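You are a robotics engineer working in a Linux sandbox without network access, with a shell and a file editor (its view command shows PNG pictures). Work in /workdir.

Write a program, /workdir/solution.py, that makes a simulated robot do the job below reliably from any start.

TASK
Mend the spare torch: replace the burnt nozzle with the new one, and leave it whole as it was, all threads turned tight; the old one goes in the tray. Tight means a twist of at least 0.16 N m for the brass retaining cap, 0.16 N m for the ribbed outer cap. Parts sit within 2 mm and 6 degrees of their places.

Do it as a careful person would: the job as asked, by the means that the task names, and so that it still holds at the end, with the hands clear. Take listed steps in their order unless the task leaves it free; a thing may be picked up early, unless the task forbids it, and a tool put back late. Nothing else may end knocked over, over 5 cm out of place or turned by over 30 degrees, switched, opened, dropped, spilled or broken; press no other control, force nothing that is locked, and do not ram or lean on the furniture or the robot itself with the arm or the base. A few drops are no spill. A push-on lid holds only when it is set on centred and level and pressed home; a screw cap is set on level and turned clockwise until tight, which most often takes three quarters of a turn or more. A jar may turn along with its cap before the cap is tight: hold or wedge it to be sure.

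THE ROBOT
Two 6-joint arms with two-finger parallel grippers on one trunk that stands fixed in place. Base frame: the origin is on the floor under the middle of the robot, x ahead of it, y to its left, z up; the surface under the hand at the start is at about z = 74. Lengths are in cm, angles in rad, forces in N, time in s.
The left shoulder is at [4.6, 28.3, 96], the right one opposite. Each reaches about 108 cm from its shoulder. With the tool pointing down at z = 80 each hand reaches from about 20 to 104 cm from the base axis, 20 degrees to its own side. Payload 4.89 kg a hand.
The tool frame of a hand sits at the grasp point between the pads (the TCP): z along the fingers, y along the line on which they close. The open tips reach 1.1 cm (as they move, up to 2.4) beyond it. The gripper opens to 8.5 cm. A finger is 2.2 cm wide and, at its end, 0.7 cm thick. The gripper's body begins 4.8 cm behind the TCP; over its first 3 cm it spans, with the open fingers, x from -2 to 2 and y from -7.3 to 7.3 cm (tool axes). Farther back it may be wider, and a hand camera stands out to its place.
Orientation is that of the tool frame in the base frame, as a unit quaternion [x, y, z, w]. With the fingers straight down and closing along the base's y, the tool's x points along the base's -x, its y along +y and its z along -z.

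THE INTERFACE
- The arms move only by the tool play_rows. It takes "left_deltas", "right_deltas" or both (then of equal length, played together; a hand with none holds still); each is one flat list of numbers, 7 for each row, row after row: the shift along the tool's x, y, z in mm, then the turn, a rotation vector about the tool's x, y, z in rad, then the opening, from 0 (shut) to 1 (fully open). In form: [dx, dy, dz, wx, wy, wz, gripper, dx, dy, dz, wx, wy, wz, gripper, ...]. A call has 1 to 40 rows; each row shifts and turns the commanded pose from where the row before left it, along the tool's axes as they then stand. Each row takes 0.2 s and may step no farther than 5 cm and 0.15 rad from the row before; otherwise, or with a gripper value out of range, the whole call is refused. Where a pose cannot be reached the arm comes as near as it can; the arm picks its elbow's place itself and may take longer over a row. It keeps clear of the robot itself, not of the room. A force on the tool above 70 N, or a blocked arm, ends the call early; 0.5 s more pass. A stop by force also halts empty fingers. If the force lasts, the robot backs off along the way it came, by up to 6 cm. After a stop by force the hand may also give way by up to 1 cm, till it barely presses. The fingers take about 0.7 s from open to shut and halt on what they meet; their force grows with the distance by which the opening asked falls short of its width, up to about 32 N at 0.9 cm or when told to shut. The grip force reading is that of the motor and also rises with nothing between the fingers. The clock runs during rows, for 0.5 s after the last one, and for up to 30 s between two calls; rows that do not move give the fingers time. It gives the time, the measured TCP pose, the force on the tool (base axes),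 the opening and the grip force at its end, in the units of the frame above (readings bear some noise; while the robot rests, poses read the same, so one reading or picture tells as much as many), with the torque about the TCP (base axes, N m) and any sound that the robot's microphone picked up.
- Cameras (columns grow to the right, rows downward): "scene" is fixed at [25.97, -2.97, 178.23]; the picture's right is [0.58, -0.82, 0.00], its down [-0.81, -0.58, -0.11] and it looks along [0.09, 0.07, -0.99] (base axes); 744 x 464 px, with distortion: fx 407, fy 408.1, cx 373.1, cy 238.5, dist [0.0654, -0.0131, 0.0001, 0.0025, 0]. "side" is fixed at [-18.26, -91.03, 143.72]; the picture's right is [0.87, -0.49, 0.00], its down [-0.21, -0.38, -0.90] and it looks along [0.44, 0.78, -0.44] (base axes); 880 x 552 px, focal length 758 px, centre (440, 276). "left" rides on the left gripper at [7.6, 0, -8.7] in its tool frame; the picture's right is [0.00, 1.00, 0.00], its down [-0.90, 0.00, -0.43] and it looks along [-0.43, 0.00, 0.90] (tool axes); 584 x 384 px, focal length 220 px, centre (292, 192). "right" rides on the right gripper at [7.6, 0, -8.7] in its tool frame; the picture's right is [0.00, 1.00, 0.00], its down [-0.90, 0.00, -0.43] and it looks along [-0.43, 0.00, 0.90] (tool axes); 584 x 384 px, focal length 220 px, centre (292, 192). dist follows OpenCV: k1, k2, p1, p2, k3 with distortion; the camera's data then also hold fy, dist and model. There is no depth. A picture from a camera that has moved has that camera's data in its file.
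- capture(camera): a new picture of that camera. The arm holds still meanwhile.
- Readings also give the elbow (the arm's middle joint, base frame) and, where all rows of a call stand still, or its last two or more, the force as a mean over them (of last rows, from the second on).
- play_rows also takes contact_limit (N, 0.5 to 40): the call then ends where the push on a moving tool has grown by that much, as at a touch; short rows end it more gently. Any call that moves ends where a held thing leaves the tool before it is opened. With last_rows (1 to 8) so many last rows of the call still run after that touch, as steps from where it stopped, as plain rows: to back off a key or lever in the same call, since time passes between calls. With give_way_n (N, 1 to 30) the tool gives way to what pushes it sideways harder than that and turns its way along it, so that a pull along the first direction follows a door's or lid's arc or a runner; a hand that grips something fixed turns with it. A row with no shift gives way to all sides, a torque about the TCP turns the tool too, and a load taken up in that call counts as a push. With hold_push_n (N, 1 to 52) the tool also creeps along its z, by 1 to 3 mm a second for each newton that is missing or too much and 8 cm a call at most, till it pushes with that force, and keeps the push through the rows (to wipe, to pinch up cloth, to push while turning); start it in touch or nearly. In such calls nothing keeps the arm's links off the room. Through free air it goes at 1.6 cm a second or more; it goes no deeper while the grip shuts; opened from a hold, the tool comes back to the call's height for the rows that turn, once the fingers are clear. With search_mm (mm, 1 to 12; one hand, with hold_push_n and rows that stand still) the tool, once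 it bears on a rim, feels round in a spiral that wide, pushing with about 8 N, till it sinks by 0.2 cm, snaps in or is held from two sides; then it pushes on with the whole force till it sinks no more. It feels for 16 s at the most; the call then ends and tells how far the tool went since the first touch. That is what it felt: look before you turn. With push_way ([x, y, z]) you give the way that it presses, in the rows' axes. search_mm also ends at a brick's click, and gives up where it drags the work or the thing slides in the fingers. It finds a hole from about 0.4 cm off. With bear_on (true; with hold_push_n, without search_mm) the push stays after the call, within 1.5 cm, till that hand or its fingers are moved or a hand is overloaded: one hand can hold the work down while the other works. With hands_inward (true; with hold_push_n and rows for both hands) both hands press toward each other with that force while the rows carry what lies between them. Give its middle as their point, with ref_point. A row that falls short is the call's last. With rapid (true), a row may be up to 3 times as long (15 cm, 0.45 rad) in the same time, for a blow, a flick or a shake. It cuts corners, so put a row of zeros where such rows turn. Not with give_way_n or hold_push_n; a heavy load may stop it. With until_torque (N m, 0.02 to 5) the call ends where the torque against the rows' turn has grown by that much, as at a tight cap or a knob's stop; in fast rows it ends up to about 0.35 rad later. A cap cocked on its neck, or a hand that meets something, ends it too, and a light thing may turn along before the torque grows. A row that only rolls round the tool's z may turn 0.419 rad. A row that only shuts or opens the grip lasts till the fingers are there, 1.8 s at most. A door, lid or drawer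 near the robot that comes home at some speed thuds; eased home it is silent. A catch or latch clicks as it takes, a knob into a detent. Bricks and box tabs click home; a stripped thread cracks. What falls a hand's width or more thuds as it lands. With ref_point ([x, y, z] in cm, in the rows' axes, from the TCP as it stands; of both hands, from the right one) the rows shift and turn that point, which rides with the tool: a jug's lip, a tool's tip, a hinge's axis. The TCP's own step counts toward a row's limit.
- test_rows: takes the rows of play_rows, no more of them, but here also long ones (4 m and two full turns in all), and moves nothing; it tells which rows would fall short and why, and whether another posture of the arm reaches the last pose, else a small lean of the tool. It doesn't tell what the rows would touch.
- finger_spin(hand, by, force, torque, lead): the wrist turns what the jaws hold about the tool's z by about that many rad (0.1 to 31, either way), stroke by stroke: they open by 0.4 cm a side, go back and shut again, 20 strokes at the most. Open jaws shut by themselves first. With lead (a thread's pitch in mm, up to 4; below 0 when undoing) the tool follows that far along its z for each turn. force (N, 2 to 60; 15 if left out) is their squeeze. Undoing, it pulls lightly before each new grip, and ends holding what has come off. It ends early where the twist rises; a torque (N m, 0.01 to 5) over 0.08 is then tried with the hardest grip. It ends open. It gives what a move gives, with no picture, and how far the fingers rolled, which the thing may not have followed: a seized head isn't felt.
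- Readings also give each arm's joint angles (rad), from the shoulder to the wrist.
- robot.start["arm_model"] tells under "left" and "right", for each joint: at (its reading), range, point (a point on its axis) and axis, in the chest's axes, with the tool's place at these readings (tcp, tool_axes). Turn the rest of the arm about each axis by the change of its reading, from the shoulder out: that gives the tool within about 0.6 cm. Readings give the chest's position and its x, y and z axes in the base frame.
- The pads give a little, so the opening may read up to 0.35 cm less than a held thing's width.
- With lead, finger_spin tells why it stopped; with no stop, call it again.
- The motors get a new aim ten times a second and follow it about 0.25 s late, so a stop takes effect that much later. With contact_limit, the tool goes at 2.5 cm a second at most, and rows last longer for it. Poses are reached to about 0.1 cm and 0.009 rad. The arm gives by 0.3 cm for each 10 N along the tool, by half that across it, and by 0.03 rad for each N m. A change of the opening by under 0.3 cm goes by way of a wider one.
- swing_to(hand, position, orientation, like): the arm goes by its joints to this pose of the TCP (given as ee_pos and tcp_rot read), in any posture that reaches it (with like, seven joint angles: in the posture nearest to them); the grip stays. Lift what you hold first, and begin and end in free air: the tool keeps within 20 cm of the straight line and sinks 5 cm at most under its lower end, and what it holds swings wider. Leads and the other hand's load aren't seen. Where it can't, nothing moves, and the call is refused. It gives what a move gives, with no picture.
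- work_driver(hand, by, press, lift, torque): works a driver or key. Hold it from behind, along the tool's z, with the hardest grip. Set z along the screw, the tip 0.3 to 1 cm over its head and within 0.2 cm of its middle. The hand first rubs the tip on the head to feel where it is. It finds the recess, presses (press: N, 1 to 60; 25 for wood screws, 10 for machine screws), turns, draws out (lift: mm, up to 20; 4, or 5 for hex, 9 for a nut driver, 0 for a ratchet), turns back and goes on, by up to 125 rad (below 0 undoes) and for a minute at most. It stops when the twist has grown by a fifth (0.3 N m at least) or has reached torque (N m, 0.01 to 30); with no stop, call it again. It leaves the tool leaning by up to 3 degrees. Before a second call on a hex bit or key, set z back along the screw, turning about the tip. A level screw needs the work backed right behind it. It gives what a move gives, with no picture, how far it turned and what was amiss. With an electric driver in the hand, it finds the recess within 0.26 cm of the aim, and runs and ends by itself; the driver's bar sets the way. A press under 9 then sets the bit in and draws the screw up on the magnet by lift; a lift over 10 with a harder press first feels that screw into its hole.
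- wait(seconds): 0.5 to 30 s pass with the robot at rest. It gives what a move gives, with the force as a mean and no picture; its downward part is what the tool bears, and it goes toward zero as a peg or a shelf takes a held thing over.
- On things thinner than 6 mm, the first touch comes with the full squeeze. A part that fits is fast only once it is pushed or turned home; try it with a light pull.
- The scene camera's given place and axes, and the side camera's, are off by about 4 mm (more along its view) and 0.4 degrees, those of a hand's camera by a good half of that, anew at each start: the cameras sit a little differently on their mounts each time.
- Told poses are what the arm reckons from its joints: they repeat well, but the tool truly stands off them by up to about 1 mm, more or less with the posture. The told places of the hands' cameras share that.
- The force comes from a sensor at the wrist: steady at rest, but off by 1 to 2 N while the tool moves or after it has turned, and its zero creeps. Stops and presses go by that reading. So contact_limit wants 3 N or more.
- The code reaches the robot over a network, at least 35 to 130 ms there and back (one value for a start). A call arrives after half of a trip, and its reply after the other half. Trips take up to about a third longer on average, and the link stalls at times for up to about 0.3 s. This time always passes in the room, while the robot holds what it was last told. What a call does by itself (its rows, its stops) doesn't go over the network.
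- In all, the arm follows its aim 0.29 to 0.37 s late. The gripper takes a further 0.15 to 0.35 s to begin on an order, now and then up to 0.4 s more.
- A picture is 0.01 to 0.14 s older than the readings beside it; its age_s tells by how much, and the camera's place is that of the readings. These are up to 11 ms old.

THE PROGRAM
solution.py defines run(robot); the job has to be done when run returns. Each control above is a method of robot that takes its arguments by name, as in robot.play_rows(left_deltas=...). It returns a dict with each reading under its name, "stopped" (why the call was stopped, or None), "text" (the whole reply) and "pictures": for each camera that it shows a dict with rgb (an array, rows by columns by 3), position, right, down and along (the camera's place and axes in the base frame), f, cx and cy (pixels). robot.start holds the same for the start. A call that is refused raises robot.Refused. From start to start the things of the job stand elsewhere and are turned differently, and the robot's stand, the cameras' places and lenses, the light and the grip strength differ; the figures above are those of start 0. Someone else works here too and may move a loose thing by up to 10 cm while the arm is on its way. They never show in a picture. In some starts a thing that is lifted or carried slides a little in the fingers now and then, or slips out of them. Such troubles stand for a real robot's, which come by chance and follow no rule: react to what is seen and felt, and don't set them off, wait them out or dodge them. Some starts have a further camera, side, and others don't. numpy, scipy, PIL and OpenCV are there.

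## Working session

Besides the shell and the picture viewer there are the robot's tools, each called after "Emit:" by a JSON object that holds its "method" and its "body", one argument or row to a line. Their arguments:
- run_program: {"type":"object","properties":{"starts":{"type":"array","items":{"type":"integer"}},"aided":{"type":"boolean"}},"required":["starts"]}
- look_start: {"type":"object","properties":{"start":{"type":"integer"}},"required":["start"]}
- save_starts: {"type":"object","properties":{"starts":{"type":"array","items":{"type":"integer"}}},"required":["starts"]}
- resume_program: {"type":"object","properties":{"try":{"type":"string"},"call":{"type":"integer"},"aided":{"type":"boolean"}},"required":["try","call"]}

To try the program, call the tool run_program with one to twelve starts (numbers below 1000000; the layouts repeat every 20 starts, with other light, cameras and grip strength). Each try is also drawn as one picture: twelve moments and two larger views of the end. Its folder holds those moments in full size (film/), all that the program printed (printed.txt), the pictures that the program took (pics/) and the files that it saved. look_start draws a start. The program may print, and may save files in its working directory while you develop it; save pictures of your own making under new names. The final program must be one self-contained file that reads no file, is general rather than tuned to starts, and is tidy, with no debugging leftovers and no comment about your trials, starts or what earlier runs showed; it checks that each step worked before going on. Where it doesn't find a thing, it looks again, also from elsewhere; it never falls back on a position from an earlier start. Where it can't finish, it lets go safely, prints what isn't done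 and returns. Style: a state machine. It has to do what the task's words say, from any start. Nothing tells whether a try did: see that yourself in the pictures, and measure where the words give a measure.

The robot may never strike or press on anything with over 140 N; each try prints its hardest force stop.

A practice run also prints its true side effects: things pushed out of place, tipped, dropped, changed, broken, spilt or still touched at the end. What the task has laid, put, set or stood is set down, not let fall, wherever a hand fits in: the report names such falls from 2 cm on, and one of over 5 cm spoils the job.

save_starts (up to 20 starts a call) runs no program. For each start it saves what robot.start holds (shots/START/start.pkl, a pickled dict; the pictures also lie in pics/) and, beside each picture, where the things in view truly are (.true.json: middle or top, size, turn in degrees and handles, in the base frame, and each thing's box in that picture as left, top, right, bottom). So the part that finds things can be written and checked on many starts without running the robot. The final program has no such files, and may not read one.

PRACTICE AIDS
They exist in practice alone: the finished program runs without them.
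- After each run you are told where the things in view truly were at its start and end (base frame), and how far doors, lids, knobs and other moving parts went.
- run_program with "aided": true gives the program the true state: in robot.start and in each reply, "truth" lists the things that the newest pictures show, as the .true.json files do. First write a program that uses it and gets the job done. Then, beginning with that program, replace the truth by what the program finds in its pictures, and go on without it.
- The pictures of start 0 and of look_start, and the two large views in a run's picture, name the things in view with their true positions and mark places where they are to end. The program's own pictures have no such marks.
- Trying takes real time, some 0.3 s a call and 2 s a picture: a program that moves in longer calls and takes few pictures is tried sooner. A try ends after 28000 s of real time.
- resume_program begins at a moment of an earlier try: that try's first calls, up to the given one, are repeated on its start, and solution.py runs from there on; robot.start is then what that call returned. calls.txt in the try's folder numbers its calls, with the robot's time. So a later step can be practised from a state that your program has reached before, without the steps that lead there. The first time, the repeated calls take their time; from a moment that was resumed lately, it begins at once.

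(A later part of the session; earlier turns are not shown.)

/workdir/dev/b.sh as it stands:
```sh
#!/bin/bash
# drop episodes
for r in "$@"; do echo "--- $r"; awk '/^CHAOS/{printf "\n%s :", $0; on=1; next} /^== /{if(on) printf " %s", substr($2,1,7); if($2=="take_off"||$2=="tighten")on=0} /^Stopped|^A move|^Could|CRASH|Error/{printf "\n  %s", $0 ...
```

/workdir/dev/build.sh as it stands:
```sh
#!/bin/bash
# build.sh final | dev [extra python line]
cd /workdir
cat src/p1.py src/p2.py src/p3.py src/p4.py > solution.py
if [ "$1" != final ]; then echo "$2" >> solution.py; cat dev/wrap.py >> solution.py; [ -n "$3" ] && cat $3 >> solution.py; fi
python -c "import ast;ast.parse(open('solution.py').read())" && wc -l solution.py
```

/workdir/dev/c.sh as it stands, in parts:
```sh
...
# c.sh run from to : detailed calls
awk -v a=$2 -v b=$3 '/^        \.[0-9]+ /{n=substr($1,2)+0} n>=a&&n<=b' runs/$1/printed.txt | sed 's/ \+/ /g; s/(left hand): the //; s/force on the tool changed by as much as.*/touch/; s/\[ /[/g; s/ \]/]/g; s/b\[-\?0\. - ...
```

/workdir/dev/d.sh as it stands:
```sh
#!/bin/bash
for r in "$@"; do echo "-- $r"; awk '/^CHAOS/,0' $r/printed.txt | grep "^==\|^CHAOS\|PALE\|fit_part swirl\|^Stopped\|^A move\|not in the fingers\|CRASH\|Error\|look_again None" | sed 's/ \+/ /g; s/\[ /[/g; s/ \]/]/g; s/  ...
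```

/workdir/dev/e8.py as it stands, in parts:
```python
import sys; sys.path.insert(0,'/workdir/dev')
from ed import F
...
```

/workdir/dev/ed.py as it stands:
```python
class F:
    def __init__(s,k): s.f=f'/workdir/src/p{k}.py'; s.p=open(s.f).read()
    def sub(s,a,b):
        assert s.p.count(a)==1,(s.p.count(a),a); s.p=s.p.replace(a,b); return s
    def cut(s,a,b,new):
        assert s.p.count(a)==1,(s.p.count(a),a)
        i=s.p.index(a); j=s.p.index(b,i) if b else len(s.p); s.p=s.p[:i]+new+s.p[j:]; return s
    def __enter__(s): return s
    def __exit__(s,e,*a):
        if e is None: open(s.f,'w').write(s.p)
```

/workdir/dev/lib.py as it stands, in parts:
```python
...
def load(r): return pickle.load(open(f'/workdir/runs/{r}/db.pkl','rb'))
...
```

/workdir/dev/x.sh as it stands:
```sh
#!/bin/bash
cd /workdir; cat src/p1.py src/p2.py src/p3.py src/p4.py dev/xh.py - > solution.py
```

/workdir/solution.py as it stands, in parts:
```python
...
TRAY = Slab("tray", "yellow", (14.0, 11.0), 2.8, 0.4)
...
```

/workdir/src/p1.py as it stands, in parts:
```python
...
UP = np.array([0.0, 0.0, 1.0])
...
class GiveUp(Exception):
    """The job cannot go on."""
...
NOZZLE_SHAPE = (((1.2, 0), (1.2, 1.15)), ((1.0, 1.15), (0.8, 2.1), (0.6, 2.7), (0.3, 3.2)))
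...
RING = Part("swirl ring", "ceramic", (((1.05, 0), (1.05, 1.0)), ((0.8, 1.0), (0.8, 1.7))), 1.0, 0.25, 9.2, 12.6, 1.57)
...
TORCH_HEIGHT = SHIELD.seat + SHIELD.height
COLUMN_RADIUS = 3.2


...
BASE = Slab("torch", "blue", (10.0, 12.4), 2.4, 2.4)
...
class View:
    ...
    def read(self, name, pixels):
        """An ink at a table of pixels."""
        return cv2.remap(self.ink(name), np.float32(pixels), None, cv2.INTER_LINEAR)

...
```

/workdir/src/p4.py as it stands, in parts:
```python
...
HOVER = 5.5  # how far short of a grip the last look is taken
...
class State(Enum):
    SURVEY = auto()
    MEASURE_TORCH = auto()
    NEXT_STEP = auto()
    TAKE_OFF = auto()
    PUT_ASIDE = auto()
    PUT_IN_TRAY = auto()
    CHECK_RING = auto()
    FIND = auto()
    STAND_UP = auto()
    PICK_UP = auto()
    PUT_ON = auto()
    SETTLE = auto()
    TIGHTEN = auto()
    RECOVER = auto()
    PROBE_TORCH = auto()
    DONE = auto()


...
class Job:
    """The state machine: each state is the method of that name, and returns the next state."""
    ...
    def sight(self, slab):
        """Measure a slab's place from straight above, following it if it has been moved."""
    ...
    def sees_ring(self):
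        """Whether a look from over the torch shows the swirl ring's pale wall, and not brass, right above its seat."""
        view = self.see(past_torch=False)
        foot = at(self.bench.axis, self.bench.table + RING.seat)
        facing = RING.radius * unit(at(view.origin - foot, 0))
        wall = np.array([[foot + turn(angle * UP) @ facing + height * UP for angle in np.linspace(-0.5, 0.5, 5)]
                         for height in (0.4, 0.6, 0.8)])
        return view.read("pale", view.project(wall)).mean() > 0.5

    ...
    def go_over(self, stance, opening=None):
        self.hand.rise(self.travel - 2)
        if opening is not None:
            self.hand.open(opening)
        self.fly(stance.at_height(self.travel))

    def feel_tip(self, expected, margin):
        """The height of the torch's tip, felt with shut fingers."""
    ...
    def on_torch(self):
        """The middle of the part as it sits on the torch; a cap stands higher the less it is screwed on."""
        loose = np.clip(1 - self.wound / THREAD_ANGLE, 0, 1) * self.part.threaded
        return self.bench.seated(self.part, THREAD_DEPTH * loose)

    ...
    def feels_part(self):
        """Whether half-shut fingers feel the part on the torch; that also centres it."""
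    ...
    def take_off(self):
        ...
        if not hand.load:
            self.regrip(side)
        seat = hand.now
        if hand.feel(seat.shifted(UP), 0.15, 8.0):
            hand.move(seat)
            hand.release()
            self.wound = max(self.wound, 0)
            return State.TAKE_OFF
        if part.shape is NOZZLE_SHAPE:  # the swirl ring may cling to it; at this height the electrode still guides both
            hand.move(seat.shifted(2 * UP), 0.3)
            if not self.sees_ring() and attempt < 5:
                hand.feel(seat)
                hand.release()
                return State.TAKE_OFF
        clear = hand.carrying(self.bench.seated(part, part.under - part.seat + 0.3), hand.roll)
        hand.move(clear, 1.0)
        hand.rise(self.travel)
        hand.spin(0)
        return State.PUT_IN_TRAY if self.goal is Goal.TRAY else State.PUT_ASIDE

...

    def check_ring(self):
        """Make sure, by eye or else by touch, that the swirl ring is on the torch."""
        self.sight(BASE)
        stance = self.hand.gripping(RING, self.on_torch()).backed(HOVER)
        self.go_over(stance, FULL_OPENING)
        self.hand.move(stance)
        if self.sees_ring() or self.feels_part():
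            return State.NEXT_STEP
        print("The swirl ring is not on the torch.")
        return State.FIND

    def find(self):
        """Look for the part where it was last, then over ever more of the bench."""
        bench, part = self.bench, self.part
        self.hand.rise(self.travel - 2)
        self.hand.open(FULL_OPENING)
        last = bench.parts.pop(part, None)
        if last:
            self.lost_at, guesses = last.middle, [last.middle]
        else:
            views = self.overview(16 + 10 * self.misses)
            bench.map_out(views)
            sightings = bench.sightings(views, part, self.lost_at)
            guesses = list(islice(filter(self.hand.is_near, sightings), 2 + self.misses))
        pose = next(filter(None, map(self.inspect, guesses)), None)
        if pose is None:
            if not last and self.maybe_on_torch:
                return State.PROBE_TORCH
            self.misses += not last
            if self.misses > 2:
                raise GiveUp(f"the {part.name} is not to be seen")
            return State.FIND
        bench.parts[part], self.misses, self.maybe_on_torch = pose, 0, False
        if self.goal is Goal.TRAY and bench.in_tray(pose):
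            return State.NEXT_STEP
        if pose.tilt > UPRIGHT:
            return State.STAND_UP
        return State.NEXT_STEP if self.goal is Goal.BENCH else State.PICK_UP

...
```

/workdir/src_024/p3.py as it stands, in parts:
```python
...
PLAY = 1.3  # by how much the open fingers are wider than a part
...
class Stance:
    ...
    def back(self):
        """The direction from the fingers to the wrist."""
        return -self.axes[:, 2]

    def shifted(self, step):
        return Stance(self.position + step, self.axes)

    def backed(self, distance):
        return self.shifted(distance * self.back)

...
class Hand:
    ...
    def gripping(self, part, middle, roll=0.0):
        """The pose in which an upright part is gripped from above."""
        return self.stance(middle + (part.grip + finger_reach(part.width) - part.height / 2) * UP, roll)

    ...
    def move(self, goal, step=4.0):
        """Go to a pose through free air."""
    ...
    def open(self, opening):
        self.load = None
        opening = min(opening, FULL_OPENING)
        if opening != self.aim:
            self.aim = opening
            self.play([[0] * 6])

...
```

Emit:
{"method": "run_program", "body": {
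  "starts": [1011,1013,1007],
  "aided": true
}}

```text
start 1011: the program ran to its end; ended at 778 s after 556 calls; force stops 0; side effects: none; picture: runs/030_start1011/film.png
truly, at the start (base frame, cm): new nozzle middle [42.8, 29.8, 75.6], turned -126.0 degrees; torch shield middle [48.0, 0.0, 86.9], turned -90.0 degrees; ribbed outer cap middle [48.0, 0.0, 83.9], turned -90.0 degrees; tip tray top [44.7, -23.9, 74.4], turned -98.0 degrees; nozzle peg board middle [43.2, 19.1, 75.0], turned -93.0 degrees; spare torch head middle [48.0, 0.0, 79.6], turned -90.0 degrees; torch leaflet middle [76.1, 1.5, 87.3], turned -75.0 degrees; tray middle [44.7, -23.9, 75.4], turned -98.0 degrees
truly, at the end (base frame, cm): swirl ring middle [48.0, -0.1, 84.1], turned -70.0 degrees; new nozzle middle [48.0, -0.1, 85.8], turned -161.0 degrees; torch shield middle [50.9, 30.0, 75.1], turned -56.0 degrees; brass retaining cap middle [42.0, -12.0, 76.2], turned -59.0 degrees; ribbed outer cap middle [50.4, -12.8, 77.2], turned -55.0 degrees; burnt nozzle middle [42.0, -25.2, 76.0], turned -107.0 degrees; tip tray top [44.7, -23.9, 74.4], turned -98.0 degrees; spare torch head middle [48.0, 0.0, 79.6], turned -90.0 degrees; nozzle peg board middle [43.2, 19.1, 75.0], turned -93.0 degrees; torch leaflet middle [76.1, 1.5, 87.3], turned -75.0 degrees; tray middle [44.7, -23.9, 75.4], turned -98.0 degrees

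start 1013: the program ran to its end; ended at 1036 s after 756 calls; force stops 0; side effects: none; picture: runs/030_start1013/film.png
truly, at the start (base frame, cm): new nozzle middle [27.5, 20.0, 75.6], turned 91.0 degrees; torch shield middle [38.0, 0.0, 86.9], turned -90.0 degrees; ribbed outer cap middle [38.0, 0.0, 83.9], turned -90.0 degrees; tip tray top [38.4, -20.7, 74.4], turned -97.0 degrees; torch leaflet middle [64.3, -8.8, 87.3], turned -78.0 degrees; tray middle [38.4, -20.7, 75.4], turned -97.0 degrees; black rest button middle [52.4, -48.8, 76.3], turned -90.0 degrees; blue heel post middle [57.8, -48.8, 76.7], turned -90.0 degrees; nozzle peg board middle [38.7, 22.4, 75.0], turned -114.0 degrees; spare torch head middle [38.0, 0.0, 79.6], turned -90.0 degrees; red guide post middle [68.6, -48.8, 78.3], turned -90.0 degrees; brass locating pin middle [52.4, -54.2, 77.0], turned -90.0 degrees
truly, at the end (base frame, cm): swirl ring middle [37.9, -0.1, 84.1], turned 85.0 degrees; new nozzle middle [37.9, 0.0, 85.8], turned 66.0 degrees; torch shield middle [52.4, 26.4, 75.1], turned -54.0 degrees; brass retaining cap middle [44.8, 31.7, 76.2], turned -10.0 degrees; ribbed outer cap middle [34.0, 12.3, 77.2], turned -39.0 degrees; burnt nozzle middle [38.4, -20.8, 76.0], turned -102.0 degrees; tip tray top [38.4, -20.7, 74.4], turned -97.0 degrees; spare torch head middle [38.0, 0.0, 79.6], turned -90.0 degrees; tray middle [38.4, -20.7, 75.4], turned -97.0 degrees; torch leaflet middle [64.3, -8.8, 87.3], turned -78.0 degrees; nozzle peg board middle [38.7, 22.4, 75.0], turned -114.0 degrees

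start 1007: the program ran to its end; ended at 766 s after 542 calls; force stops 0; side effects: none; picture: runs/030_start1007/film.png
truly, at the start (base frame, cm): new nozzle middle [36.1, 31.5, 75.6], turned -147.0 degrees; torch shield middle [38.0, 0.0, 86.9], turned -90.0 degrees; ribbed outer cap middle [38.0, 0.0, 83.9], turned -90.0 degrees; tip tray top [43.1, -21.1, 74.4], turned -78.0 degrees; torch leaflet middle [66.5, -8.8, 87.3], turned -84.0 degrees; tray middle [43.1, -21.1, 75.4], turned -78.0 degrees; spare torch head middle [38.0, 0.0, 79.6], turned -90.0 degrees; nozzle peg board middle [37.2, 16.6, 75.0], turned -87.0 degrees
truly, at the end (base frame, cm): torch electrode middle [43.9, -13.4, 75.6], turned -125.0 degrees; swirl ring middle [38.0, 0.1, 84.1], turned 145.0 degrees; new nozzle middle [38.0, 0.0, 85.8], turned 169.0 degrees; torch shield middle [36.0, -11.4, 75.1], turned -100.0 degrees; brass retaining cap middle [55.7, 31.6, 76.2], turned -11.0 degrees; ribbed outer cap middle [48.5, 25.6, 77.2], turned -15.0 degrees; burnt nozzle middle [43.1, -21.1, 76.0], turned -96.0 degrees; tip tray top [43.1, -21.1, 74.4], turned -78.0 degrees; spare torch head middle [38.0, 0.0, 79.6], turned -90.0 degrees; nozzle peg board middle [37.2, 16.6, 75.0], turned -87.0 degrees; tray middle [43.1, -21.1, 75.4], turned -78.0 degrees; torch leaflet middle [66.5, -8.8, 87.3], turned -84.0 degrees
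```

```bash
cd /workdir && dev/d.sh runs/030_* | sed 's/ true \[[^]]*\] t[0-9]*$/&/; /^ check_ring  PALE 0.00/d; /^ take_off$/d'; grep -c "moved torch leaflet" runs/030_*/printed.txt
```

```text
-- runs/030_start1007
CHAOS ring -> [16.2 -3.45 1.1] tilt 90 call 196
 find  fit [54.37 -3.55 75.03] tilt 90 head -99 match 0.91 | true [54.3 -3.5 75.1] t90
 stand_up find  fit [43.83 34.09 74.83] tilt 0 head 0 match 0.92 | true [43.8 34.2 74.8] t0
 pick_up put_on check_ring  PALE 1.00 true [38. 0. 84.1] t0
CHAOS ring -> [5.79 -13.34 0.8] tilt 0 call 296
 find  fit [43.97 -13.67 74.83] tilt 0 head 0 match 0.70 | true [43.9 -13.4 74.8] t0
 pick_up put_on check_ring  PALE 1.00 true [37.8 0.2 84.1] t0
CHAOS ring -> [7.98 -22.51 1.2] tilt 0 call 370
 find  fit [46.25 -22.66 75.23] tilt 0 head 0 match 0.89 | true [46.1 -22.6 75.2] t0
 pick_up put_on check_ring  PALE 1.00 true [37.9 0.1 84.1] t0
CHAOS ring -> [7.29 -21.62 1.2] tilt 0 call 446
 find  fit [45.43 -21.81 75.23] tilt 0 head 0 match 0.86 | true [45.4 -21.7 75.2] t0
 pick_up put_on check_ring  PALE 1.00 true [37.9 0.1 84.1] t0
 find pick_up put_on settle

-- runs/030_start1011
CHAOS ring -> [-1.35 -10.89 0.8] tilt 0 call 192
 find  fit [46.58 -11.1 74.83] tilt 0 head 0 match 0.82 | true [46.6 -11. 74.8] t0
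 pick_up put_on check_ring  PALE 1.00 true [48. 0. 84.1] t0
CHAOS ring -> [-0.38 -20.68 1.2] tilt 0 call 262
 find  fit [62.3 18.77 74.83] tilt 0 head 0 match 0.47 | true [47.6 -20.8 75.2] t0
  fit [47.49 -20.9 75.23] tilt 0 head 0 match 0.86 | true [47.6 -20.8 75.2] t0
 pick_up put_on check_ring  PALE 1.00 true [47.9 0. 84.1] t0
CHAOS ring -> [-0.44 -24.97 1.2] tilt 0 call 342
 find  fit [47.41 -25.15 75.43] tilt 12 head 39 match 0.93 | true [47.5 -25.1 75.2] t0
 stand_up find  fit [57.34 35.12 74.83] tilt 0 head 0 match 0.89 | true [57.4 35.2 74.8] t0
 pick_up put_on check_ring  PALE 1.00 true [48. 0. 84.1] t0
CHAOS ring -> [-0.56 -8.69 0.8] tilt 0 call 442
 find  fit [47.37 -8.85 74.83] tilt 0 head 0 match 0.87 | true [47.4 -8.8 74.8] t0
 pick_up stand_up find  fit [57.13 35.1 74.83] tilt 0 head 0 match 0.88 | true [57.2 35.2 74.8] t0
 pick_up put_on check_ring  PALE 1.00 true [48. -0.1 84.1] t0
 find pick_up put_on settle

-- runs/030_start1013
CHAOS ring -> [-7.07 -7.37 0.8] tilt 0 call 198
 find  fit [30.81 -7.64 74.81] tilt 0 head 0 match 0.92 | true [30.9 -7.5 74.8] t0
 pick_up put_on put_aside find  fit [52.76 34.7 74.81] tilt 0 head 0 match 0.91 | true [52.8 34.8 74.8] t0
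 pick_up put_on check_ring  PALE 1.00 true [38. -0.1 84.1] t0
CHAOS ring -> [1.22 -18.44 1.2] tilt 0 call 306
 find  fit [39.07 -18.8 75.21] tilt 0 head 0 match 0.87 | true [39.2 -18.6 75.2] t0
 pick_up put_on put_aside find  fit [52.34 34.61 74.81] tilt 0 head 0 match 0.92 | true [52.4 34.7 74.8] t0
 pick_up put_on put_aside find  fit [52.75 34.67 74.81] tilt 0 head 0 match 0.92 | true [52.8 34.8 74.8] t0
 pick_up put_on put_aside find  fit [52.81 34.68 74.81] tilt 0 head 0 match 0.92 | true [52.9 34.8 74.8] t0
 pick_up put_on check_ring  PALE 1.00 true [38. -0.1 84.1] t0
CHAOS ring -> [-1.77 -8.24 1.1] tilt 90 call 474
 find  fit [36.14 -8.52 75.01] tilt 90 head -33 match 0.89 | true [36.2 -8.4 75.1] t90
 stand_up find  fit [52.94 34.71 75.01] tilt 90 head -125 match 0.92 | true [53. 34.8 75.] t90
 stand_up find  fit [52.53 35.18 74.81] tilt 0 head 0 match 0.92 | true [52.6 35.3 74.8] t0
 pick_up put_on check_ring  PALE 1.00 true [38. 0. 84.1] t0
CHAOS ring -> [5.04 -7.24 0.8] tilt 0 call 597
 find  fit [42.91 -7.51 74.81] tilt 0 head 0 match 0.84 | true [43. -7.4 74.8] t0
 pick_up put_on put_aside find  fit [52.53 34.58 74.81] tilt 0 head 0 match 0.91 | true [52.6 34.7 74.8] t0
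 pick_up put_on put_aside find  fit [52.83 34.7 74.81] tilt 0 head 0 match 0.92 | true [52.9 34.8 74.8] t0
 pick_up put_on check_ring  PALE 1.00 true [37.9 -0.1 84.1] t0
 find pick_up put_on settle

runs/030_start1007/printed.txt:0
runs/030_start1011/printed.txt:0
runs/030_start1013/printed.txt:0
```

```bash
cd /workdir && cat > dev/e9.py <<'E'
import sys; sys.path.insert(0,'/workdir/dev')
from ed import F
with F(1) as f:
    f.sub('''COLUMN_RADIUS = 3.2
''','''ELECTRODE_HEIGHT = 12.5  # of its tip over the table
COLUMN_RADIUS = 3.2
''')
with F(4) as f:
    f.p=f.p.replace('CHECK_RING','CHECK_CORE')
    f.cut('''    def check_ring(self):''','''    def find(self):''','''    def check_core(self):
        """Make sure that the electrode and the swirl ring are on the torch before the new nozzle hides them."""
        self.sight(BASE)
        stance = self.hand.gripping(RING, self.on_torch()).backed(HOVER)
        self.go_over(stance, RING.width + PLAY)
        self.hand.move(stance)
        seen = self.sees_ring()
        expected = self.bench.table + ELECTRODE_HEIGHT
        if self.feel_tip(expected, 0.8) < expected - 0.55:
            if self.visits[State.CHECK_CORE] > 1:
                raise GiveUp("the electrode has left the torch and has to be put back")
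            return State.CHECK_CORE
        if seen or self.feels_part():
            return State.NEXT_STEP
        print("The swirl ring is not on the torch.")
        return State.FIND

''')
    f.sub('''        if part.shape is NOZZLE_SHAPE:  # the swirl ring may cling to it; at this height the electrode still guides both
            hand.move(seat.shifted(2 * UP), 0.3)
            if not self.sees_ring() and attempt < 5:
''','''        if part.shape is NOZZLE_SHAPE:  # the swirl ring may cling to it, so look while it can still be set back
            hand.move(seat.shifted(1.6 * UP), 0.3)
            if attempt < 5 and not self.sees_ring():
                print(f"The swirl ring is not seen on its seat; setting the {part.name} back.")
''')
    f.sub('for height in (0.4, 0.6, 0.8)','for height in (0.35, 0.5, 0.65)')
E
python dev/e9.py; cat > dev/r13.py <<'E'
import glob,pickle,numpy as np
R={}
for f in sorted(glob.glob('runs/0[12]*/db.pkl')):
    if not 16<=int(f[5:8])<=22 or 'has its new' not in open(f[:-6]+'printed.txt').read(): continue
    tr=pickle.load(open(f,'rb'))[-1]['truth']
    if not tr: continue
    ax=np.array(tr['spare torch head']['centre'])
    for n in ('torch electrode','swirl ring','new nozzle','brass retaining cap','torch shield','ribbed outer cap'):
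        t=tr[n]; R.setdefault(n,[]).append((np.linalg.norm((t['centre']-ax)[:2]),t['centre'][2],t['tilt']))
for n,v in R.items(): v=np.array(v); print(n,len(v),'max off',v[:,0].max().round(2),'z',v[:,1].min(),v[:,1].max(),'max tilt',v[:,2].max())
E
python dev/r13.py; cat > dev/chaos4.py <<'E'
# ---- dev only: blind the ring look, to exercise the touch path
Job.sees_ring = lambda self: False
E
dev/build.sh dev "STOP_AT=6" dev/chaos4.py
```

```text
torch electrode 33 max off 0.14 z 84.9 84.9 max tilt 2.0
swirl ring 33 max off 0.14 z 84.1 84.1 max tilt 0.0
new nozzle 33 max off 0.14 z 85.8 85.8 max tilt 0.0
brass retaining cap 33 max off 0.0 z 84.1 84.1 max tilt 0.0
torch shield 33 max off 0.1 z 86.9 86.9 max tilt 0.0
ribbed outer cap 33 max off 0.0 z 83.9 83.9 max tilt 0.0
1590 solution.py
```

Emit:
{"method": "run_program", "body": {
  "starts": [1013],
  "aided": true
}}

```text
start 1013: the program ran to its end; ended at 450 s after 313 calls; force stops 0; side effects: none; picture: runs/031_start1013/film.png
truly, at the start (base frame, cm): new nozzle middle [27.5, 20.0, 75.6], turned 91.0 degrees; torch shield middle [38.0, 0.0, 86.9], turned -90.0 degrees; ribbed outer cap middle [38.0, 0.0, 83.9], turned -90.0 degrees; tip tray top [38.4, -20.7, 74.4], turned -97.0 degrees; torch leaflet middle [64.3, -8.8, 87.3], turned -78.0 degrees; tray middle [38.4, -20.7, 75.4], turned -97.0 degrees; black rest button middle [52.4, -48.8, 76.3], turned -90.0 degrees; blue heel post middle [57.8, -48.8, 76.7], turned -90.0 degrees; nozzle peg board middle [38.7, 22.4, 75.0], turned -114.0 degrees; spare torch head middle [38.0, 0.0, 79.6], turned -90.0 degrees; red guide post middle [68.6, -48.8, 78.3], turned -90.0 degrees; brass locating pin middle [52.4, -54.2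, 77.0], turned -90.0 degrees
truly, at the end (base frame, cm): swirl ring middle [38.0, -0.1, 84.1], turned -92.0 degrees; new nozzle middle [38.0, -0.1, 85.8], turned 72.0 degrees; torch shield middle [52.4, 26.4, 75.1], turned -54.0 degrees; brass retaining cap middle [44.8, 31.7, 76.2], turned -10.0 degrees; ribbed outer cap middle [34.0, 12.4, 77.2], turned -38.0 degrees; burnt nozzle middle [38.5, -20.9, 76.0], turned 165.0 degrees; tip tray top [38.4, -20.7, 74.4], turned -97.0 degrees; spare torch head middle [38.0, 0.0, 79.6], turned -90.0 degrees; tray middle [38.4, -20.7, 75.4], turned -97.0 degrees; nozzle peg board middle [38.7, 22.4, 75.0], turned -114.0 degrees; torch leaflet middle [64.3, -8.8, 87.3], turned -78.0 degrees
```

```bash
cd /workdir && for r in runs/031_*; do echo "-- $r"; awk '/^== take_off \[burnt/,0' $r/printed.txt | grep "^==\|PALE\|!! moved [st]\|feel_tip\|^Stopped\|CRASH\|Error" | sed 's/ \+/ /g' | cut -c1-130; done
```

```text
-- runs/031_start1013
== take_off [burnt nozzle] t=226.8 call 150
== take_off [burnt nozzle] t=247.9 call 164
== take_off [burnt nozzle] t=267.7 call 178
== take_off [burnt nozzle] t=289.4 call 192
== take_off [burnt nozzle] t=309.9 call 207
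== take_off [burnt nozzle] t=329.7 call 221
== put_in_tray [burnt nozzle] t=348.4 call 235
== find [burnt nozzle] t=360.7 call 244
== check_core [swirl ring] t=368.7 call 253
 feel_tip 86.46 excess 0.00
== find [new nozzle] t=402.8 call 276
== pick_up [new nozzle] t=412.4 call 287
== put_on [new nozzle] t=426.4 call 296
== settle [new nozzle] t=440.2 call 305
 feel_tip 87.35 excess -0.01
```

```bash
cd /workdir && python - <<'E' > /tmp/st.py
import pickle
d=pickle.load(open('/workdir/runs/030_start1007/db.pkl','rb'))[45]
print(f"_M={d['mount'].tolist()}; _W={d['wood'].tolist()}; _T={float(d['table'])}; _B={d['slabs']['torch'].tolist()}; _Y={d['slabs']['tray'].tolist()}")
print('''
def _survey(self):
    self.mount, self.wood, self.bench.table = np.array(_M), np.array(_W), _T
    self.bench.slabs = {BASE: np.array(_B), TRAY: np.array(_Y)}; self.step = 4
    return State.NEXT_STEP
Job.survey = _survey''')
E
dev/x.sh < /tmp/st.py; sed -n 368,370p runs/030_start1007/calls.txt; grep -h "CHAOS_P *=" runs/02[012]*/solution.py | sort | uniq -c
```

```text
368 543.3 s play_rows
369 544.4 s play_rows
370 544.5 s capture
     13 CHAOS_P=0.45; CHAOS_SEED=2
     12 CHAOS_P=0.6; CHAOS_SEED=1
```

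Emit:
{"method": "resume_program", "body": {
  "try": "030_start1007",
  "call": 369
}}

```text
start 1007: the program ran to its end; ended at 583 s after 28 calls; force stops 0; side effects: none; picture: runs/032_start1007/film.png
truly, at the start (base frame, cm): new nozzle middle [36.1, 31.5, 75.6], turned -147.0 degrees; torch shield middle [38.0, 0.0, 86.9], turned -90.0 degrees; ribbed outer cap middle [38.0, 0.0, 83.9], turned -90.0 degrees; tip tray top [43.1, -21.1, 74.4], turned -78.0 degrees; torch leaflet middle [66.5, -8.8, 87.3], turned -84.0 degrees; tray middle [43.1, -21.1, 75.4], turned -78.0 degrees; spare torch head middle [38.0, 0.0, 79.6], turned -90.0 degrees; nozzle peg board middle [37.2, 16.6, 75.0], turned -87.0 degrees
truly, at the end (base frame, cm): torch electrode middle [43.9, -13.4, 75.6], turned -125.0 degrees; swirl ring middle [46.1, -22.6, 75.2], turned 178.0 degrees; new nozzle middle [36.1, 31.5, 75.6], turned -147.0 degrees; torch shield middle [36.0, -11.4, 75.1], turned -100.0 degrees; brass retaining cap middle [55.7, 31.6, 76.2], turned -11.0 degrees; ribbed outer cap middle [48.5, 25.6, 77.2], turned -15.0 degrees; burnt nozzle middle [43.1, -21.1, 76.0], turned -96.0 degrees; tip tray top [43.1, -21.1, 74.4], turned -78.0 degrees; spare torch head middle [38.0, 0.0, 79.6], turned -90.0 degrees; nozzle peg board middle [37.2, 16.6, 75.0], turned -87.0 degrees; tray middle [43.1, -21.1, 75.4], turned -78.0 degrees; torch leaflet middle [66.5, -8.8, 87.3], turned -84.0 degrees
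Stopped: the electrode has left the torch and has to be put back.
Not done: fit the swirl ring to the torch
Not done: fit the new nozzle to the torch
Not done: fit the brass retaining cap to the torch
Not done: fit the torch shield to the torch
Not done: fit the ribbed outer cap to the torch
```

```bash
cd /workdir && dev/build.sh dev "CHAOS_P=0.45; CHAOS_SEED=7" dev/chaos.py
```

```text
1612 solution.py
```

Emit:
{"method": "run_program", "body": {
  "starts": [317,318,319,310],
  "aided": true
}}

```text
start 317: the program ran to its end; ended at 712 s after 449 calls; force stops 0; side effects: none; picture: runs/033_start317/film.png
truly, at the start (base frame, cm): new nozzle middle [46.6, 29.6, 75.6], turned -41.0 degrees; torch shield middle [43.0, 0.0, 86.9], turned -90.0 degrees; ribbed outer cap middle [43.0, 0.0, 83.9], turned -90.0 degrees; tip tray top [37.5, -26.8, 74.4], turned -120.0 degrees; torch leaflet middle [62.4, 5.9, 87.3], turned -88.0 degrees
truly, at the end (base frame, cm): new nozzle middle [43.0, -0.1, 85.8], turned -77.0 degrees; torch shield middle [43.0, -0.1, 86.9], turned 51.0 degrees; ribbed outer cap middle [43.0, 0.0, 83.9], turned -49.0 degrees; burnt nozzle middle [37.5, -27.0, 76.0], turned -110.0 degrees; tip tray top [37.5, -26.8, 74.4], turned -120.0 degrees; tray middle [37.5, -26.8, 75.4], turned -120.0 degrees; black rest button middle [57.4, -48.8, 76.3], turned -90.0 degrees; brass locating pin middle [57.4, -54.2, 77.0], turned -90.0 degrees; blue heel post middle [62.8, -48.8, 76.7], turned -90.0 degrees; black rest button middle [57.4, -59.6, 76.3], turned -90.0 degrees; black rest button middle [62.8, -54.2, 76.3], turned -90.0 degrees; brass locating pin middle [62.8, -59.6, 77.0], turned -90.0 degrees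; post rack middle [65.5, -54.2, 74.9], turned -90.0 degrees; blue heel post middle [68.2, -54.2, 76.7], turned -90.0 degrees; spare torch head middle [43.0, 0.0, 79.6], turned -90.0 degrees

start 318: the program ran to its end; ended at 850 s after 551 calls; force stops 0; side effects: none; picture: runs/033_start318/film.png
truly, at the start (base frame, cm): new nozzle middle [40.7, 20.5, 75.6], turned 60.0 degrees; torch shield middle [43.0, 5.0, 86.9], turned -90.0 degrees; ribbed outer cap middle [43.0, 5.0, 83.9], turned -90.0 degrees; tip tray top [45.0, -9.4, 74.4], turned -95.0 degrees; torch leaflet middle [64.5, 3.2, 87.3], turned -91.0 degrees; nozzle peg board middle [40.9, 28.7, 75.0], turned -94.0 degrees; spare torch head middle [43.0, 5.0, 79.6], turned -90.0 degrees; blue heel post middle [62.8, -43.8, 76.7], turned -90.0 degrees; black rest button middle [57.4, -43.8, 76.3], turned -90.0 degrees; red guide post middle [73.6, -43.8, 78.3], turned -90.0 degrees; tray middle [45.0, -9.4, 75.4], turned -95.0 degrees; black rest button middle [62.8, -49.2, 76.3], turned -90.0 degrees; brass locating pin middle [57.4, -49.2, 77.0], turned -90.0 degrees; blue heel post middle [68.2, -49.2, 76.7], turned -90.0 degrees; post rack middle [65.5, -49.2, 74.9], turned -90.0 degrees
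truly, at the end (base frame, cm): new nozzle middle [43.0, 5.1, 85.8], turned 101.0 degrees; torch shield middle [43.0, 5.0, 86.9], turned -59.0 degrees; ribbed outer cap middle [43.0, 5.0, 83.9], turned 111.0 degrees; burnt nozzle middle [45.1, -9.4, 76.0], turned -101.0 degrees; tip tray top [45.0, -9.4, 74.4], turned -95.0 degrees; tray middle [45.0, -9.4, 75.4], turned -95.0 degrees; spare torch head middle [43.0, 5.0, 79.6], turned -90.0 degrees; black rest button middle [57.4, -43.8, 76.3], turned -90.0 degrees; torch leaflet middle [64.5, 3.2, 87.3], turned -91.0 degrees; blue heel post middle [62.8, -43.8, 76.7], turned -90.0 degrees; brass locating pin middle [57.4, -49.2, 77.0], turned -90.0 degrees; black rest button middle [62.8, -49.2, 76.3], turned -90.0 degrees; black rest button middle [57.4, -54.6, 76.3], turned -90.0 degrees; red guide post middle [73.6, -43.8, 78.3], turned -90.0 degrees; post rack middle [65.5, -49.2, 74.9], turned -90.0 degrees; blue heel post middle [68.2, -49.2, 76.7], turned -90.0 degrees

start 319: the program ran to its end; ended at 1392 s after 850 calls; force stops 0; side effects: none; picture: runs/033_start319/film.png
truly, at the start (base frame, cm): new nozzle middle [42.2, 19.0, 75.6], turned 70.0 degrees; torch shield middle [38.0, -10.0, 86.9], turned -90.0 degrees; ribbed outer cap middle [38.0, -10.0, 83.9], turned -90.0 degrees; tip tray top [34.6, -28.7, 74.4], turned -61.0 degrees; red guide post middle [68.6, -58.8, 78.3], turned -90.0 degrees; blue heel post middle [57.8, -58.8, 76.7], turned -90.0 degrees; black rest button middle [52.4, -58.8, 76.3], turned -90.0 degrees; black rest button middle [57.8, -64.2, 76.3], turned -90.0 degrees; blue heel post middle [63.2, -64.2, 76.7], turned -90.0 degrees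; torch leaflet middle [58.1, -18.4, 87.3], turned -91.0 degrees; brass locating pin middle [52.4, -64.2, 77.0], turned -90.0 degrees; post rack middle [60.5, -64.2, 74.9], turned -90.0 degrees; red guide post middle [68.6, -69.6, 78.3], turned -90.0 degrees; brass locating pin middle [57.8, -69.6, 77.0], turned -90.0 degrees; blue heel post middle [63.2, -69.6, 76.7], turned -90.0 degrees; black rest button middle [52.4, -69.6, 76.3], turned -90.0 degrees
truly, at the end (base frame, cm): new nozzle middle [38.0, -10.0, 85.8], turned -10.0 degrees; torch shield middle [38.0, -10.0, 86.9], turned 153.0 degrees; ribbed outer cap middle [38.0, -10.0, 83.9], turned 66.0 degrees; burnt nozzle middle [34.7, -28.6, 76.0], turned -102.0 degrees; tip tray top [34.6, -28.7, 74.4], turned -61.0 degrees; tray middle [34.6, -28.7, 75.4], turned -61.0 degrees; black rest button middle [52.4, -58.8, 76.3], turned -90.0 degrees; spare torch head middle [38.0, -10.0, 79.6], turned -86.0 degrees; torch leaflet middle [59.3, -18.6, 87.3], turned -92.0 degrees; brass locating pin middle [52.4, -64.2, 77.0], turned -90.0 degrees; blue heel post middle [57.8, -58.8, 76.7], turned -90.0 degrees; black rest button middle [57.8, -64.2, 76.3], turned -90.0 degrees; black rest button middle [52.4, -69.6, 76.3], turned -90.0 degrees; post rack middle [60.5, -64.2, 74.9], turned -90.0 degrees; brass locating pin middle [57.8, -69.6, 77.0], turned -90.0 degrees

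start 310: the program ran to its end; ended at 1098 s after 712 calls; force stops 0; side effects: none; picture: runs/033_start310/film.png
truly, at the start (base frame, cm): new nozzle middle [48.3, 5.1, 75.6], turned 155.0 degrees; torch shield middle [48.0, -5.0, 86.9], turned -90.0 degrees; ribbed outer cap middle [48.0, -5.0, 83.9], turned -90.0 degrees; tip tray top [43.8, -29.6, 74.4], turned -74.0 degrees; nozzle peg board middle [44.5, 14.3, 75.0], turned -103.0 degrees; torch leaflet middle [70.6, -4.5, 87.3], turned -83.0 degrees; tray middle [43.8, -29.6, 75.4], turned -74.0 degrees; black rest button middle [62.4, -53.8, 76.3], turned -90.0 degrees; spare torch head middle [48.0, -5.0, 79.6], turned -90.0 degrees; brass locating pin middle [62.4, -59.2, 77.0], turned -90.0 degrees; blue heel post middle [67.8, -53.8, 76.7], turned -90.0 degrees; black rest button middle [67.8, -59.2, 76.3], turned -90.0 degrees; black rest button middle [62.4, -64.6, 76.3], turned -90.0 degrees; brass locating pin middle [67.8, -64.6, 77.0], turned -90.0 degrees; post rack middle [70.5, -59.2, 74.9], turned -90.0 degrees; blue heel post middle [73.2, -59.2, 76.7], turned -90.0 degrees
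truly, at the end (base frame, cm): new nozzle middle [47.8, -5.1, 85.8], turned -167.0 degrees; torch shield middle [47.7, -5.1, 86.9], turned -21.0 degrees; ribbed outer cap middle [47.7, -5.2, 83.9], turned -38.0 degrees; burnt nozzle middle [43.9, -29.6, 76.0], turned -106.0 degrees; tip tray top [43.8, -29.6, 74.4], turned -74.0 degrees; tray middle [43.8, -29.6, 75.4], turned -74.0 degrees; black rest button middle [62.4, -53.8, 76.3], turned -90.0 degrees; brass locating pin middle [62.4, -59.2, 77.0], turned -90.0 degrees; blue heel post middle [67.8, -53.8, 76.7], turned -90.0 degrees; black rest button middle [62.4, -64.6, 76.3], turned -90.0 degrees; black rest button middle [67.8, -59.2, 76.3], turned -90.0 degrees; spare torch head middle [47.7, -5.2, 79.6], turned -77.0 degrees; post rack middle [70.5, -59.2, 74.9], turned -90.0 degrees; brass locating pin middle [67.8, -64.6, 77.0], turned -90.0 degrees; blue heel post middle [73.2, -59.2, 76.7], turned -90.0 degrees
```

```bash
cd /workdir && dev/b.sh $(ls runs | grep ^033_); grep -c "moved torch leaflet" runs/033_*/printed.txt; grep -h PALE runs/033_*/printed.txt | sed 's/ \+/ /g'
```

```text
--- 033_start310
shield from [3.1 1.8] -> [7.4 5.7 1.2] tilt 129 call 104 : find stand_u find stand_u
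 SLIP shield: find take_of
new from [-0.4 -0.0] -> [0. 0.0 11.8] tilt 0 call 284 : probe_t take_of
brass from [0.2 -0.0] -> [-0.1 0.0 10.6] tilt 0 call 375 : probe_t take_of
 SLIP shield: find pick_up put_on settle find pick_up put_on tighten
--- 033_start317
shield from [-0.8 -13.4] -> [-3.0 -15.7 1.2] tilt 129 call 104 : find stand_u find stand_u find take_of
--- 033_start318
outer from [-0.5 0.2] -> [-0.1 -0.0 10.3] tilt 0 call 81 : probe_t take_of
shield from [1.5 -14.6] -> [0.9 -17.7 1.5] tilt 180 call 151 : find stand_u find stand_u find take_of
brass from [-2.4 5.7] -> [-14.4 23.6 2.] tilt 90 call 353 : find stand_u find pick_up put_on tighten
--- 033_start319
brass from [-2.4 -5.0] -> [7.4 -14.2 2.] tilt 90 call 142 : find stand_u find take_of
new from [-3.6 14.6] -> [2.6 11.6 1.3] tilt 85 call 256 : find stand_u find pick_up put_on settle find pick_up
brass from [-0.7 -0.5] -> [-0.2 -0.0 10.6] tilt 0 call 347 : probe_t take_of
shield from [0.4 15.2] -> [6.4 5.1 1.2] tilt 129 call 538 : find stand_u find stand_u find pick_up put_on settle find pick_up
outer from [4.1 10.3] -> [7.9 0.1 3.4] tilt 124 call 656 : find stand_u find stand_u find stand_u find pick_up put_on tighten
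runs/033_start310/printed.txt:0
runs/033_start317/printed.txt:0
runs/033_start318/printed.txt:0
runs/033_start319/printed.txt:2
 PALE 1.00 tone [-0.07 -0.09 -0.12] true [48. -5. 84.1] t0
 PALE 1.00 tone [-0.07 -0.08 -0.07] true [48. -5. 84.1] t0
 PALE 1.00 tone [-0.07 -0.09 -0.14] true [48. -5. 84.1] t0
 PALE 1.00 tone [-0.08 -0.09 -0.07] true [43. 0. 84.1] t0
 PALE 1.00 tone [-0.07 -0.09 -0.03] true [43. 0. 84.1] t0
 PALE 1.00 tone [-0.08 -0.1 -0.06] true [43. 5. 84.1] t0
 PALE 1.00 tone [-0.07 -0.1 -0.03] true [43. 5. 84.1] t0
 PALE 1.00 tone [-0.08 -0.09 -0.04] true [ 38. -10. 84.1] t0
 PALE 1.00 tone [-0.07 -0.08 -0.03] true [ 38. -10. 84.1] t0
```

```bash
cd /workdir && python - <<'E'
import pickle
for r in ('033_start310','033_start319'):
    last=None
    for k,d in enumerate(pickle.load(open(f'runs/{r}/db.pkl','rb'))):
        t=d['truth'].get('spare torch head'); l=d['truth']['torch leaflet']
        s=(t and (t['yaw'],t['centre'][:2]),l['centre'][:2])
        if s!=last: print(r,k,'prev',k and prev,'now',d['tag'],s)
        last=s; prev=d['tag']
E
grep "^The" runs/033_start310/printed.txt runs/033_start319/printed.txt | cut -d: -f2
```

```text
033_start310 0 prev 0 now survey  ((-90.0, [48.0, -5.0]), [70.6, -4.5])
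033_start310 23 prev take_off torch shield now find torch shield ((-90.0, [48.0, -5.0]), [70.7, -4.5])
033_start310 73 prev take_off brass retaining cap now take_off brass retaining cap ((-88.0, [48.0, -5.0]), [70.7, -4.5])
033_start310 74 prev take_off brass retaining cap now take_off brass retaining cap ((-87.0, [47.9, -5.0]), [70.7, -4.5])
033_start310 75 prev take_off brass retaining cap now take_off brass retaining cap ((-84.0, [47.9, -5.0]), [70.7, -4.5])
033_start310 76 prev take_off brass retaining cap now take_off brass retaining cap ((-83.0, [47.9, -5.1]), [70.7, -4.5])
033_start310 77 prev take_off brass retaining cap now take_off brass retaining cap ((-79.0, [47.8, -5.2]), [70.7, -4.5])
033_start310 78 prev take_off brass retaining cap now take_off brass retaining cap ((-77.0, [47.7, -5.2]), [70.7, -4.5])
033_start319 0 prev 0 now survey  ((-90.0, [38.0, -10.0]), [58.1, -18.4])
033_start319 34 prev stand_up brass retaining cap now find brass retaining cap ((-90.0, [38.0, -10.0]), [58.5, -18.5])
033_start319 69 prev take_off brass retaining cap now take_off brass retaining cap ((-89.0, [38.0, -10.0]), [58.5, -18.5])
033_start319 70 prev take_off brass retaining cap now take_off brass retaining cap ((-88.0, [37.9, -10.0]), [58.5, -18.5])
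033_start319 71 prev take_off brass retaining cap now take_off brass retaining cap ((-86.0, [38.0, -10.0]), [58.5, -18.5])
033_start319 104 prev pick_up ribbed outer cap now find ribbed outer cap ((-86.0, [38.0, -10.0]), [58.6, -18.5])
033_start319 112 prev stand_up ribbed outer cap now find ribbed outer cap ((-86.0, [38.0, -10.0]), [59.3, -18.6])
The torch shield is not in the fingers as it should be.
The torch shield is not in the fingers as it should be.
The new nozzle is not in the fingers as it should be.
The brass retaining cap is not in the fingers as it should be.
The brass retaining cap took 2.98 turns and a twist of 0.23 N m.
The torch shield is not in the fingers as it should be.
The ribbed outer cap took 2.98 turns and a twist of 0.24 N m.
The torch has its new nozzle and is closed tight; the burnt nozzle is in the tray.
The brass retaining cap is not in the fingers as it should be.
The new nozzle is not in the fingers as it should be.
The brass retaining cap is not in the fingers as it should be.
The brass retaining cap took 3.00 turns and a twist of 0.27 N m.
The torch shield is not in the fingers as it should be.
The ribbed outer cap is not in the fingers as it should be.
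The ribbed outer cap took 3.01 turns and a twist of 0.27 N m.
The torch has its new nozzle and is closed tight; the burnt nozzle is in the tray.
```

```bash
cd /workdir && awk '/^CHAOS brass/,0' runs/033_start310/printed.txt | awk '/^== put_on/{exit} /^==|STOP|unt|!!/{print}' | sed 's/ \+/ /g; s/b\[[^]]*\] //; s/inhand \[[^]]*\]//; s/p\[[^]]*\] //; s/(left hand): //' | cut -c1-190 | head -40
```

```text
== recover [brass retaining cap] t=551.9 call 375
== probe_torch [brass retaining cap] t=554.9 call 377
== take_off [brass retaining cap] t=575.1 call 390
 .401 t592.0 n14 {'unt': 0.7} q7 -1.53 op 4.0 F[-1.4 -0.5 -1. ] Mz 0.01 part [48. -5. 84.5] t0  STOP row 4 the torque grew by the amount asked; the comm [('stopped in row 4 (left hand)', 'th
 .402 t593.4 n7 {'con': 8.0} q7 -1.53 op 4.0 F[0. 0.6 0.3] Mz 0.04 part [48. -5. 84.5] t0  STOP row 4 the force on the tool changed by as much as w [('stopped in row 4 (left hand)', "the for
== take_off [brass retaining cap] t=595.8 call 404
 .414 t613.0 n14 {'unt': 0.7} q7 -1.51 op 4.0 F[-2. -1.3 -0.5] Mz 0.01 part [47.9 -5. 84.5] t0  STOP row 4 the torque grew by the amount asked; the comm [('stopped in row 4 (left hand)', 'th
 .415 t614.6 n7 {'con': 8.0} q7 -1.51 op 4.0 F[-0.3 0.2 0.1] Mz -0.01 part [47.9 -5. 84.5] t0  STOP row 5 the force on the tool changed by as much as w [('stopped in row 5 (left hand)', "the
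== take_off [brass retaining cap] t=616.9 call 417
 .427 t634.2 n14 {'unt': 0.7} q7 -1.48 op 3.96 F[-0.8 -1.6 -0.5] Mz 0.02 part [47.9 -5. 84.5] t0  STOP row 4 the torque grew by the amount asked; the comm [('stopped in row 4 (left hand)', '
 .428 t635.6 n7 {'con': 8.0} q7 -1.48 op 3.96 F[-1.1 0.4 -0.2] Mz 0.03 part [47.9 -5. 84.5] t0  STOP row 4 the force on the tool changed by as much as w [('stopped in row 4 (left hand)', "th
== take_off [brass retaining cap] t=638.0 call 430
 .440 t655.3 n14 {'unt': 0.7} q7 -1.44 op 3.96 F[-1.3 1.9 0.1] Mz 0.02 part [47.9 -5.1 84.5] t0  STOP row 4 the torque grew by the amount asked; the comm [('stopped in row 4 (left hand)', 't
 .441 t656.8 n7 {'con': 8.0} q7 -1.45 op 3.96 F[-0.4 0.5 0.5] Mz 0.03 part [47.9 -5.1 84.5] t0  STOP row 4 the force on the tool changed by as much as w [('stopped in row 4 (left hand)', "th
== take_off [brass retaining cap] t=659.3 call 443
 .453 t676.5 n14 {'unt': 0.7} q7 -1.39 op 3.96 F[-1.7 -2.1 0.2] Mz 0.02 part [47.8 -5.1 84.5] t0  STOP row 5 the torque grew by the amount asked; the comm [('stopped in row 5 (left hand)', '
 .454 t678.0 n7 {'con': 8.0} q7 -1.39 op 3.96 F[-0.5 -0.4 0. ] Mz -0.01 part [47.8 -5.2 84.5] t0  STOP row 5 the force on the tool changed by as much as w [('stopped in row 5 (left hand)', "
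== take_off [brass retaining cap] t=680.3 call 456
 .466 t696.9 n14 {'unt': 0.7} q7 -2.29 op 3.88 F[-1.8 -1.1 1.2] Mz 0.0 part [47.7 -5.2 84.5] t0  STOP row 3 the torque grew by the amount asked; the comm [('stopped in row 3 (left hand)', 't
 .467 t698.3 n7 {'con': 8.0} q7 -2.31 op 3.88 F[-0.9 0.6 0. ] Mz -0.02 part [47.7 -5.2 84.5] t0  STOP row 4 the force on the tool changed by as much as w [('stopped in row 4 (left hand)', "t
== take_off [brass retaining cap] t=700.6 call 469
 .479 t720.9 n14 {'unt': 0.7} q7 2.81 op 3.88 F[-13.1 -2.5 2.1] Mz -0.19 part [47.8 -5.2 84.6] t0  
== put_aside [brass retaining cap] t=728.2 call 483
 .489 t736.8 n7 {'con': 4.0} q7 0.00 op 3.88 F[ 0. -0.2 -0.3] Mz 0.0 part [48. 24.8 76.3] t0  STOP row 6 the force on the tool changed by as much as w [('stopped in row 6 (left hand)', "the 
== find [brass retaining cap] t=739.5 call 491
 !! moved swirl ring [48.0, -5.0, 84.1] -> [47.7, -5.2, 84.1] tilt 0
== pick_up [brass retaining cap] t=747.8 call 499
```

```bash
cd /workdir && for f in runs/0{19,20,21,22,33}_*/printed.txt; do awk -v r=$(echo $f | cut -d/ -f2) '/^CHAOS/{c=$0; sub(/.*from/,"",c)} /^== probe_torch \[(brass|ribbed)/{on=1; n=0; s=""; p=$3; next} on&&/^== take_off/{n++; s=s" /"; next} on&&/unt.: 0.7/{match($0,/q7 [-0-9.]+/); s=s" "substr($0,RSTART+3,RLENGTH-3)} on&&/^== /{if(n) print r,p,n,s," <-",substr(c,1,50); on=0; c=""}' $f; done | sed 's/ \+/ /g'; python - <<'E'
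import pickle
for r,a,b in (('033_start310',69,80),('033_start319',65,73)):
    db=pickle.load(open(f'runs/{r}/db.pkl','rb'))
    print([(d['tag'][:5],d['truth']['brass retaining cap']['yaw'],d['truth']['brass retaining cap']['centre'][2]) for d in db[a:b]])
E
grep -m1 "^ *\.401 " runs/033_start310/printed.txt | sed 's/.*STOP//' | cut -c60-600
```

```text
019_start4 [ribbed 1 / <- 
019_start4 [brass 1 / <- 
020_start107 [ribbed 1 / <- [ 0.41 -0.02] -> [ 0.09 0.06 10.3 ] tilt 0 call 
020_start110 [brass 2 / / 2.80 <- [-0.12 -0.27] -> [ 0.06 0.06 10.6 ] tilt 0 call 
020_start113 [brass 1 / <- [ 0.12 -0.19] -> [-0.06 0.1 10.6 ] tilt 0 call 
020_start115 [ribbed 2 / / 2.81 <- [ -1.97 -10.36] -> [-11.32 0.04 2.6 ] tilt 90
020_start115 [ribbed 2 / -2.40 / 2.80 <- [-0.2 0.09] -> [-0.13 -0.1 10.3 ] tilt 0 call 
020_start117 [brass 1 / <- [0.13 0.12] -> [-0. 0.09 10.6 ] tilt 0 call 13
020_start119 [ribbed 2 / -2.42 / 2.80 <- [-0.16 -0. ] -> [-0.1 -0.04 10.3 ] tilt 0 call 
021_start204 [brass 2 / / 2.81 <- [-0.17 -0.07] -> [-0.03 0.07 10.6 ] tilt 0 call 
021_start209 [brass 2 / 2.80 / 2.80 <- [-0.14 0.1 ] -> [ 0.02 0.25 10.6 ] tilt 0 call 
021_start214 [brass 1 / <- [-0.12 -0.29] -> [-0.01 -0.07 10.6 ] tilt 0 call 
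022_start204 [brass 2 / / 2.80 <- [-0.17 -0.07] -> [-0.03 0.02 10.6 ] tilt 0 call 
033_start310 [brass 7 / -1.53 / -1.51 / -1.48 / -1.44 / -1.39 / -2.29 / 2.81 <- [ 0.22 -0.09] -> [-0.15 0.04 10.6 ] tilt 0 call 
033_start318 [ribbed 2 / / 2.80 <- [-0.5 0.2] -> [-0.13 -0.02 10.3 ] tilt 0 call 81
033_start319 [brass 4 / -0.90 / -0.35 / -0.26 / 2.80 <- [-0.73 -0.57] -> [-0.22 -0.05 10.6 ] tilt 0 call 
[('find ', -19.0, 76.2), ('pick_', -19.0, 76.2), ('probe', -56.0, 84.6), ('take_', -55.0, 84.6), ('take_', -60.0, 84.5), ('take_', -59.0, 84.5), ('take_', -56.0, 84.5), ('take_', -53.0, 84.5), ('take_', -49.0, 84.5), ('take_', -64.0, 84.5), ('put_a', 128.0, 93.7)]
[('find ', 170.0, 76.2), ('pick_', 170.0, 76.2), ('probe', 88.0, 84.6), ('take_', 89.0, 84.6), ('take_', 81.0, 84.5), ('take_', 87.0, 84.5), ('take_', 76.0, 84.5), ('put_a', -97.0, 93.8)]
e comm [('stopped in row 4 (left hand)', 'the torque grew by the amount asked; the commanded pose is now the measured one')]
```

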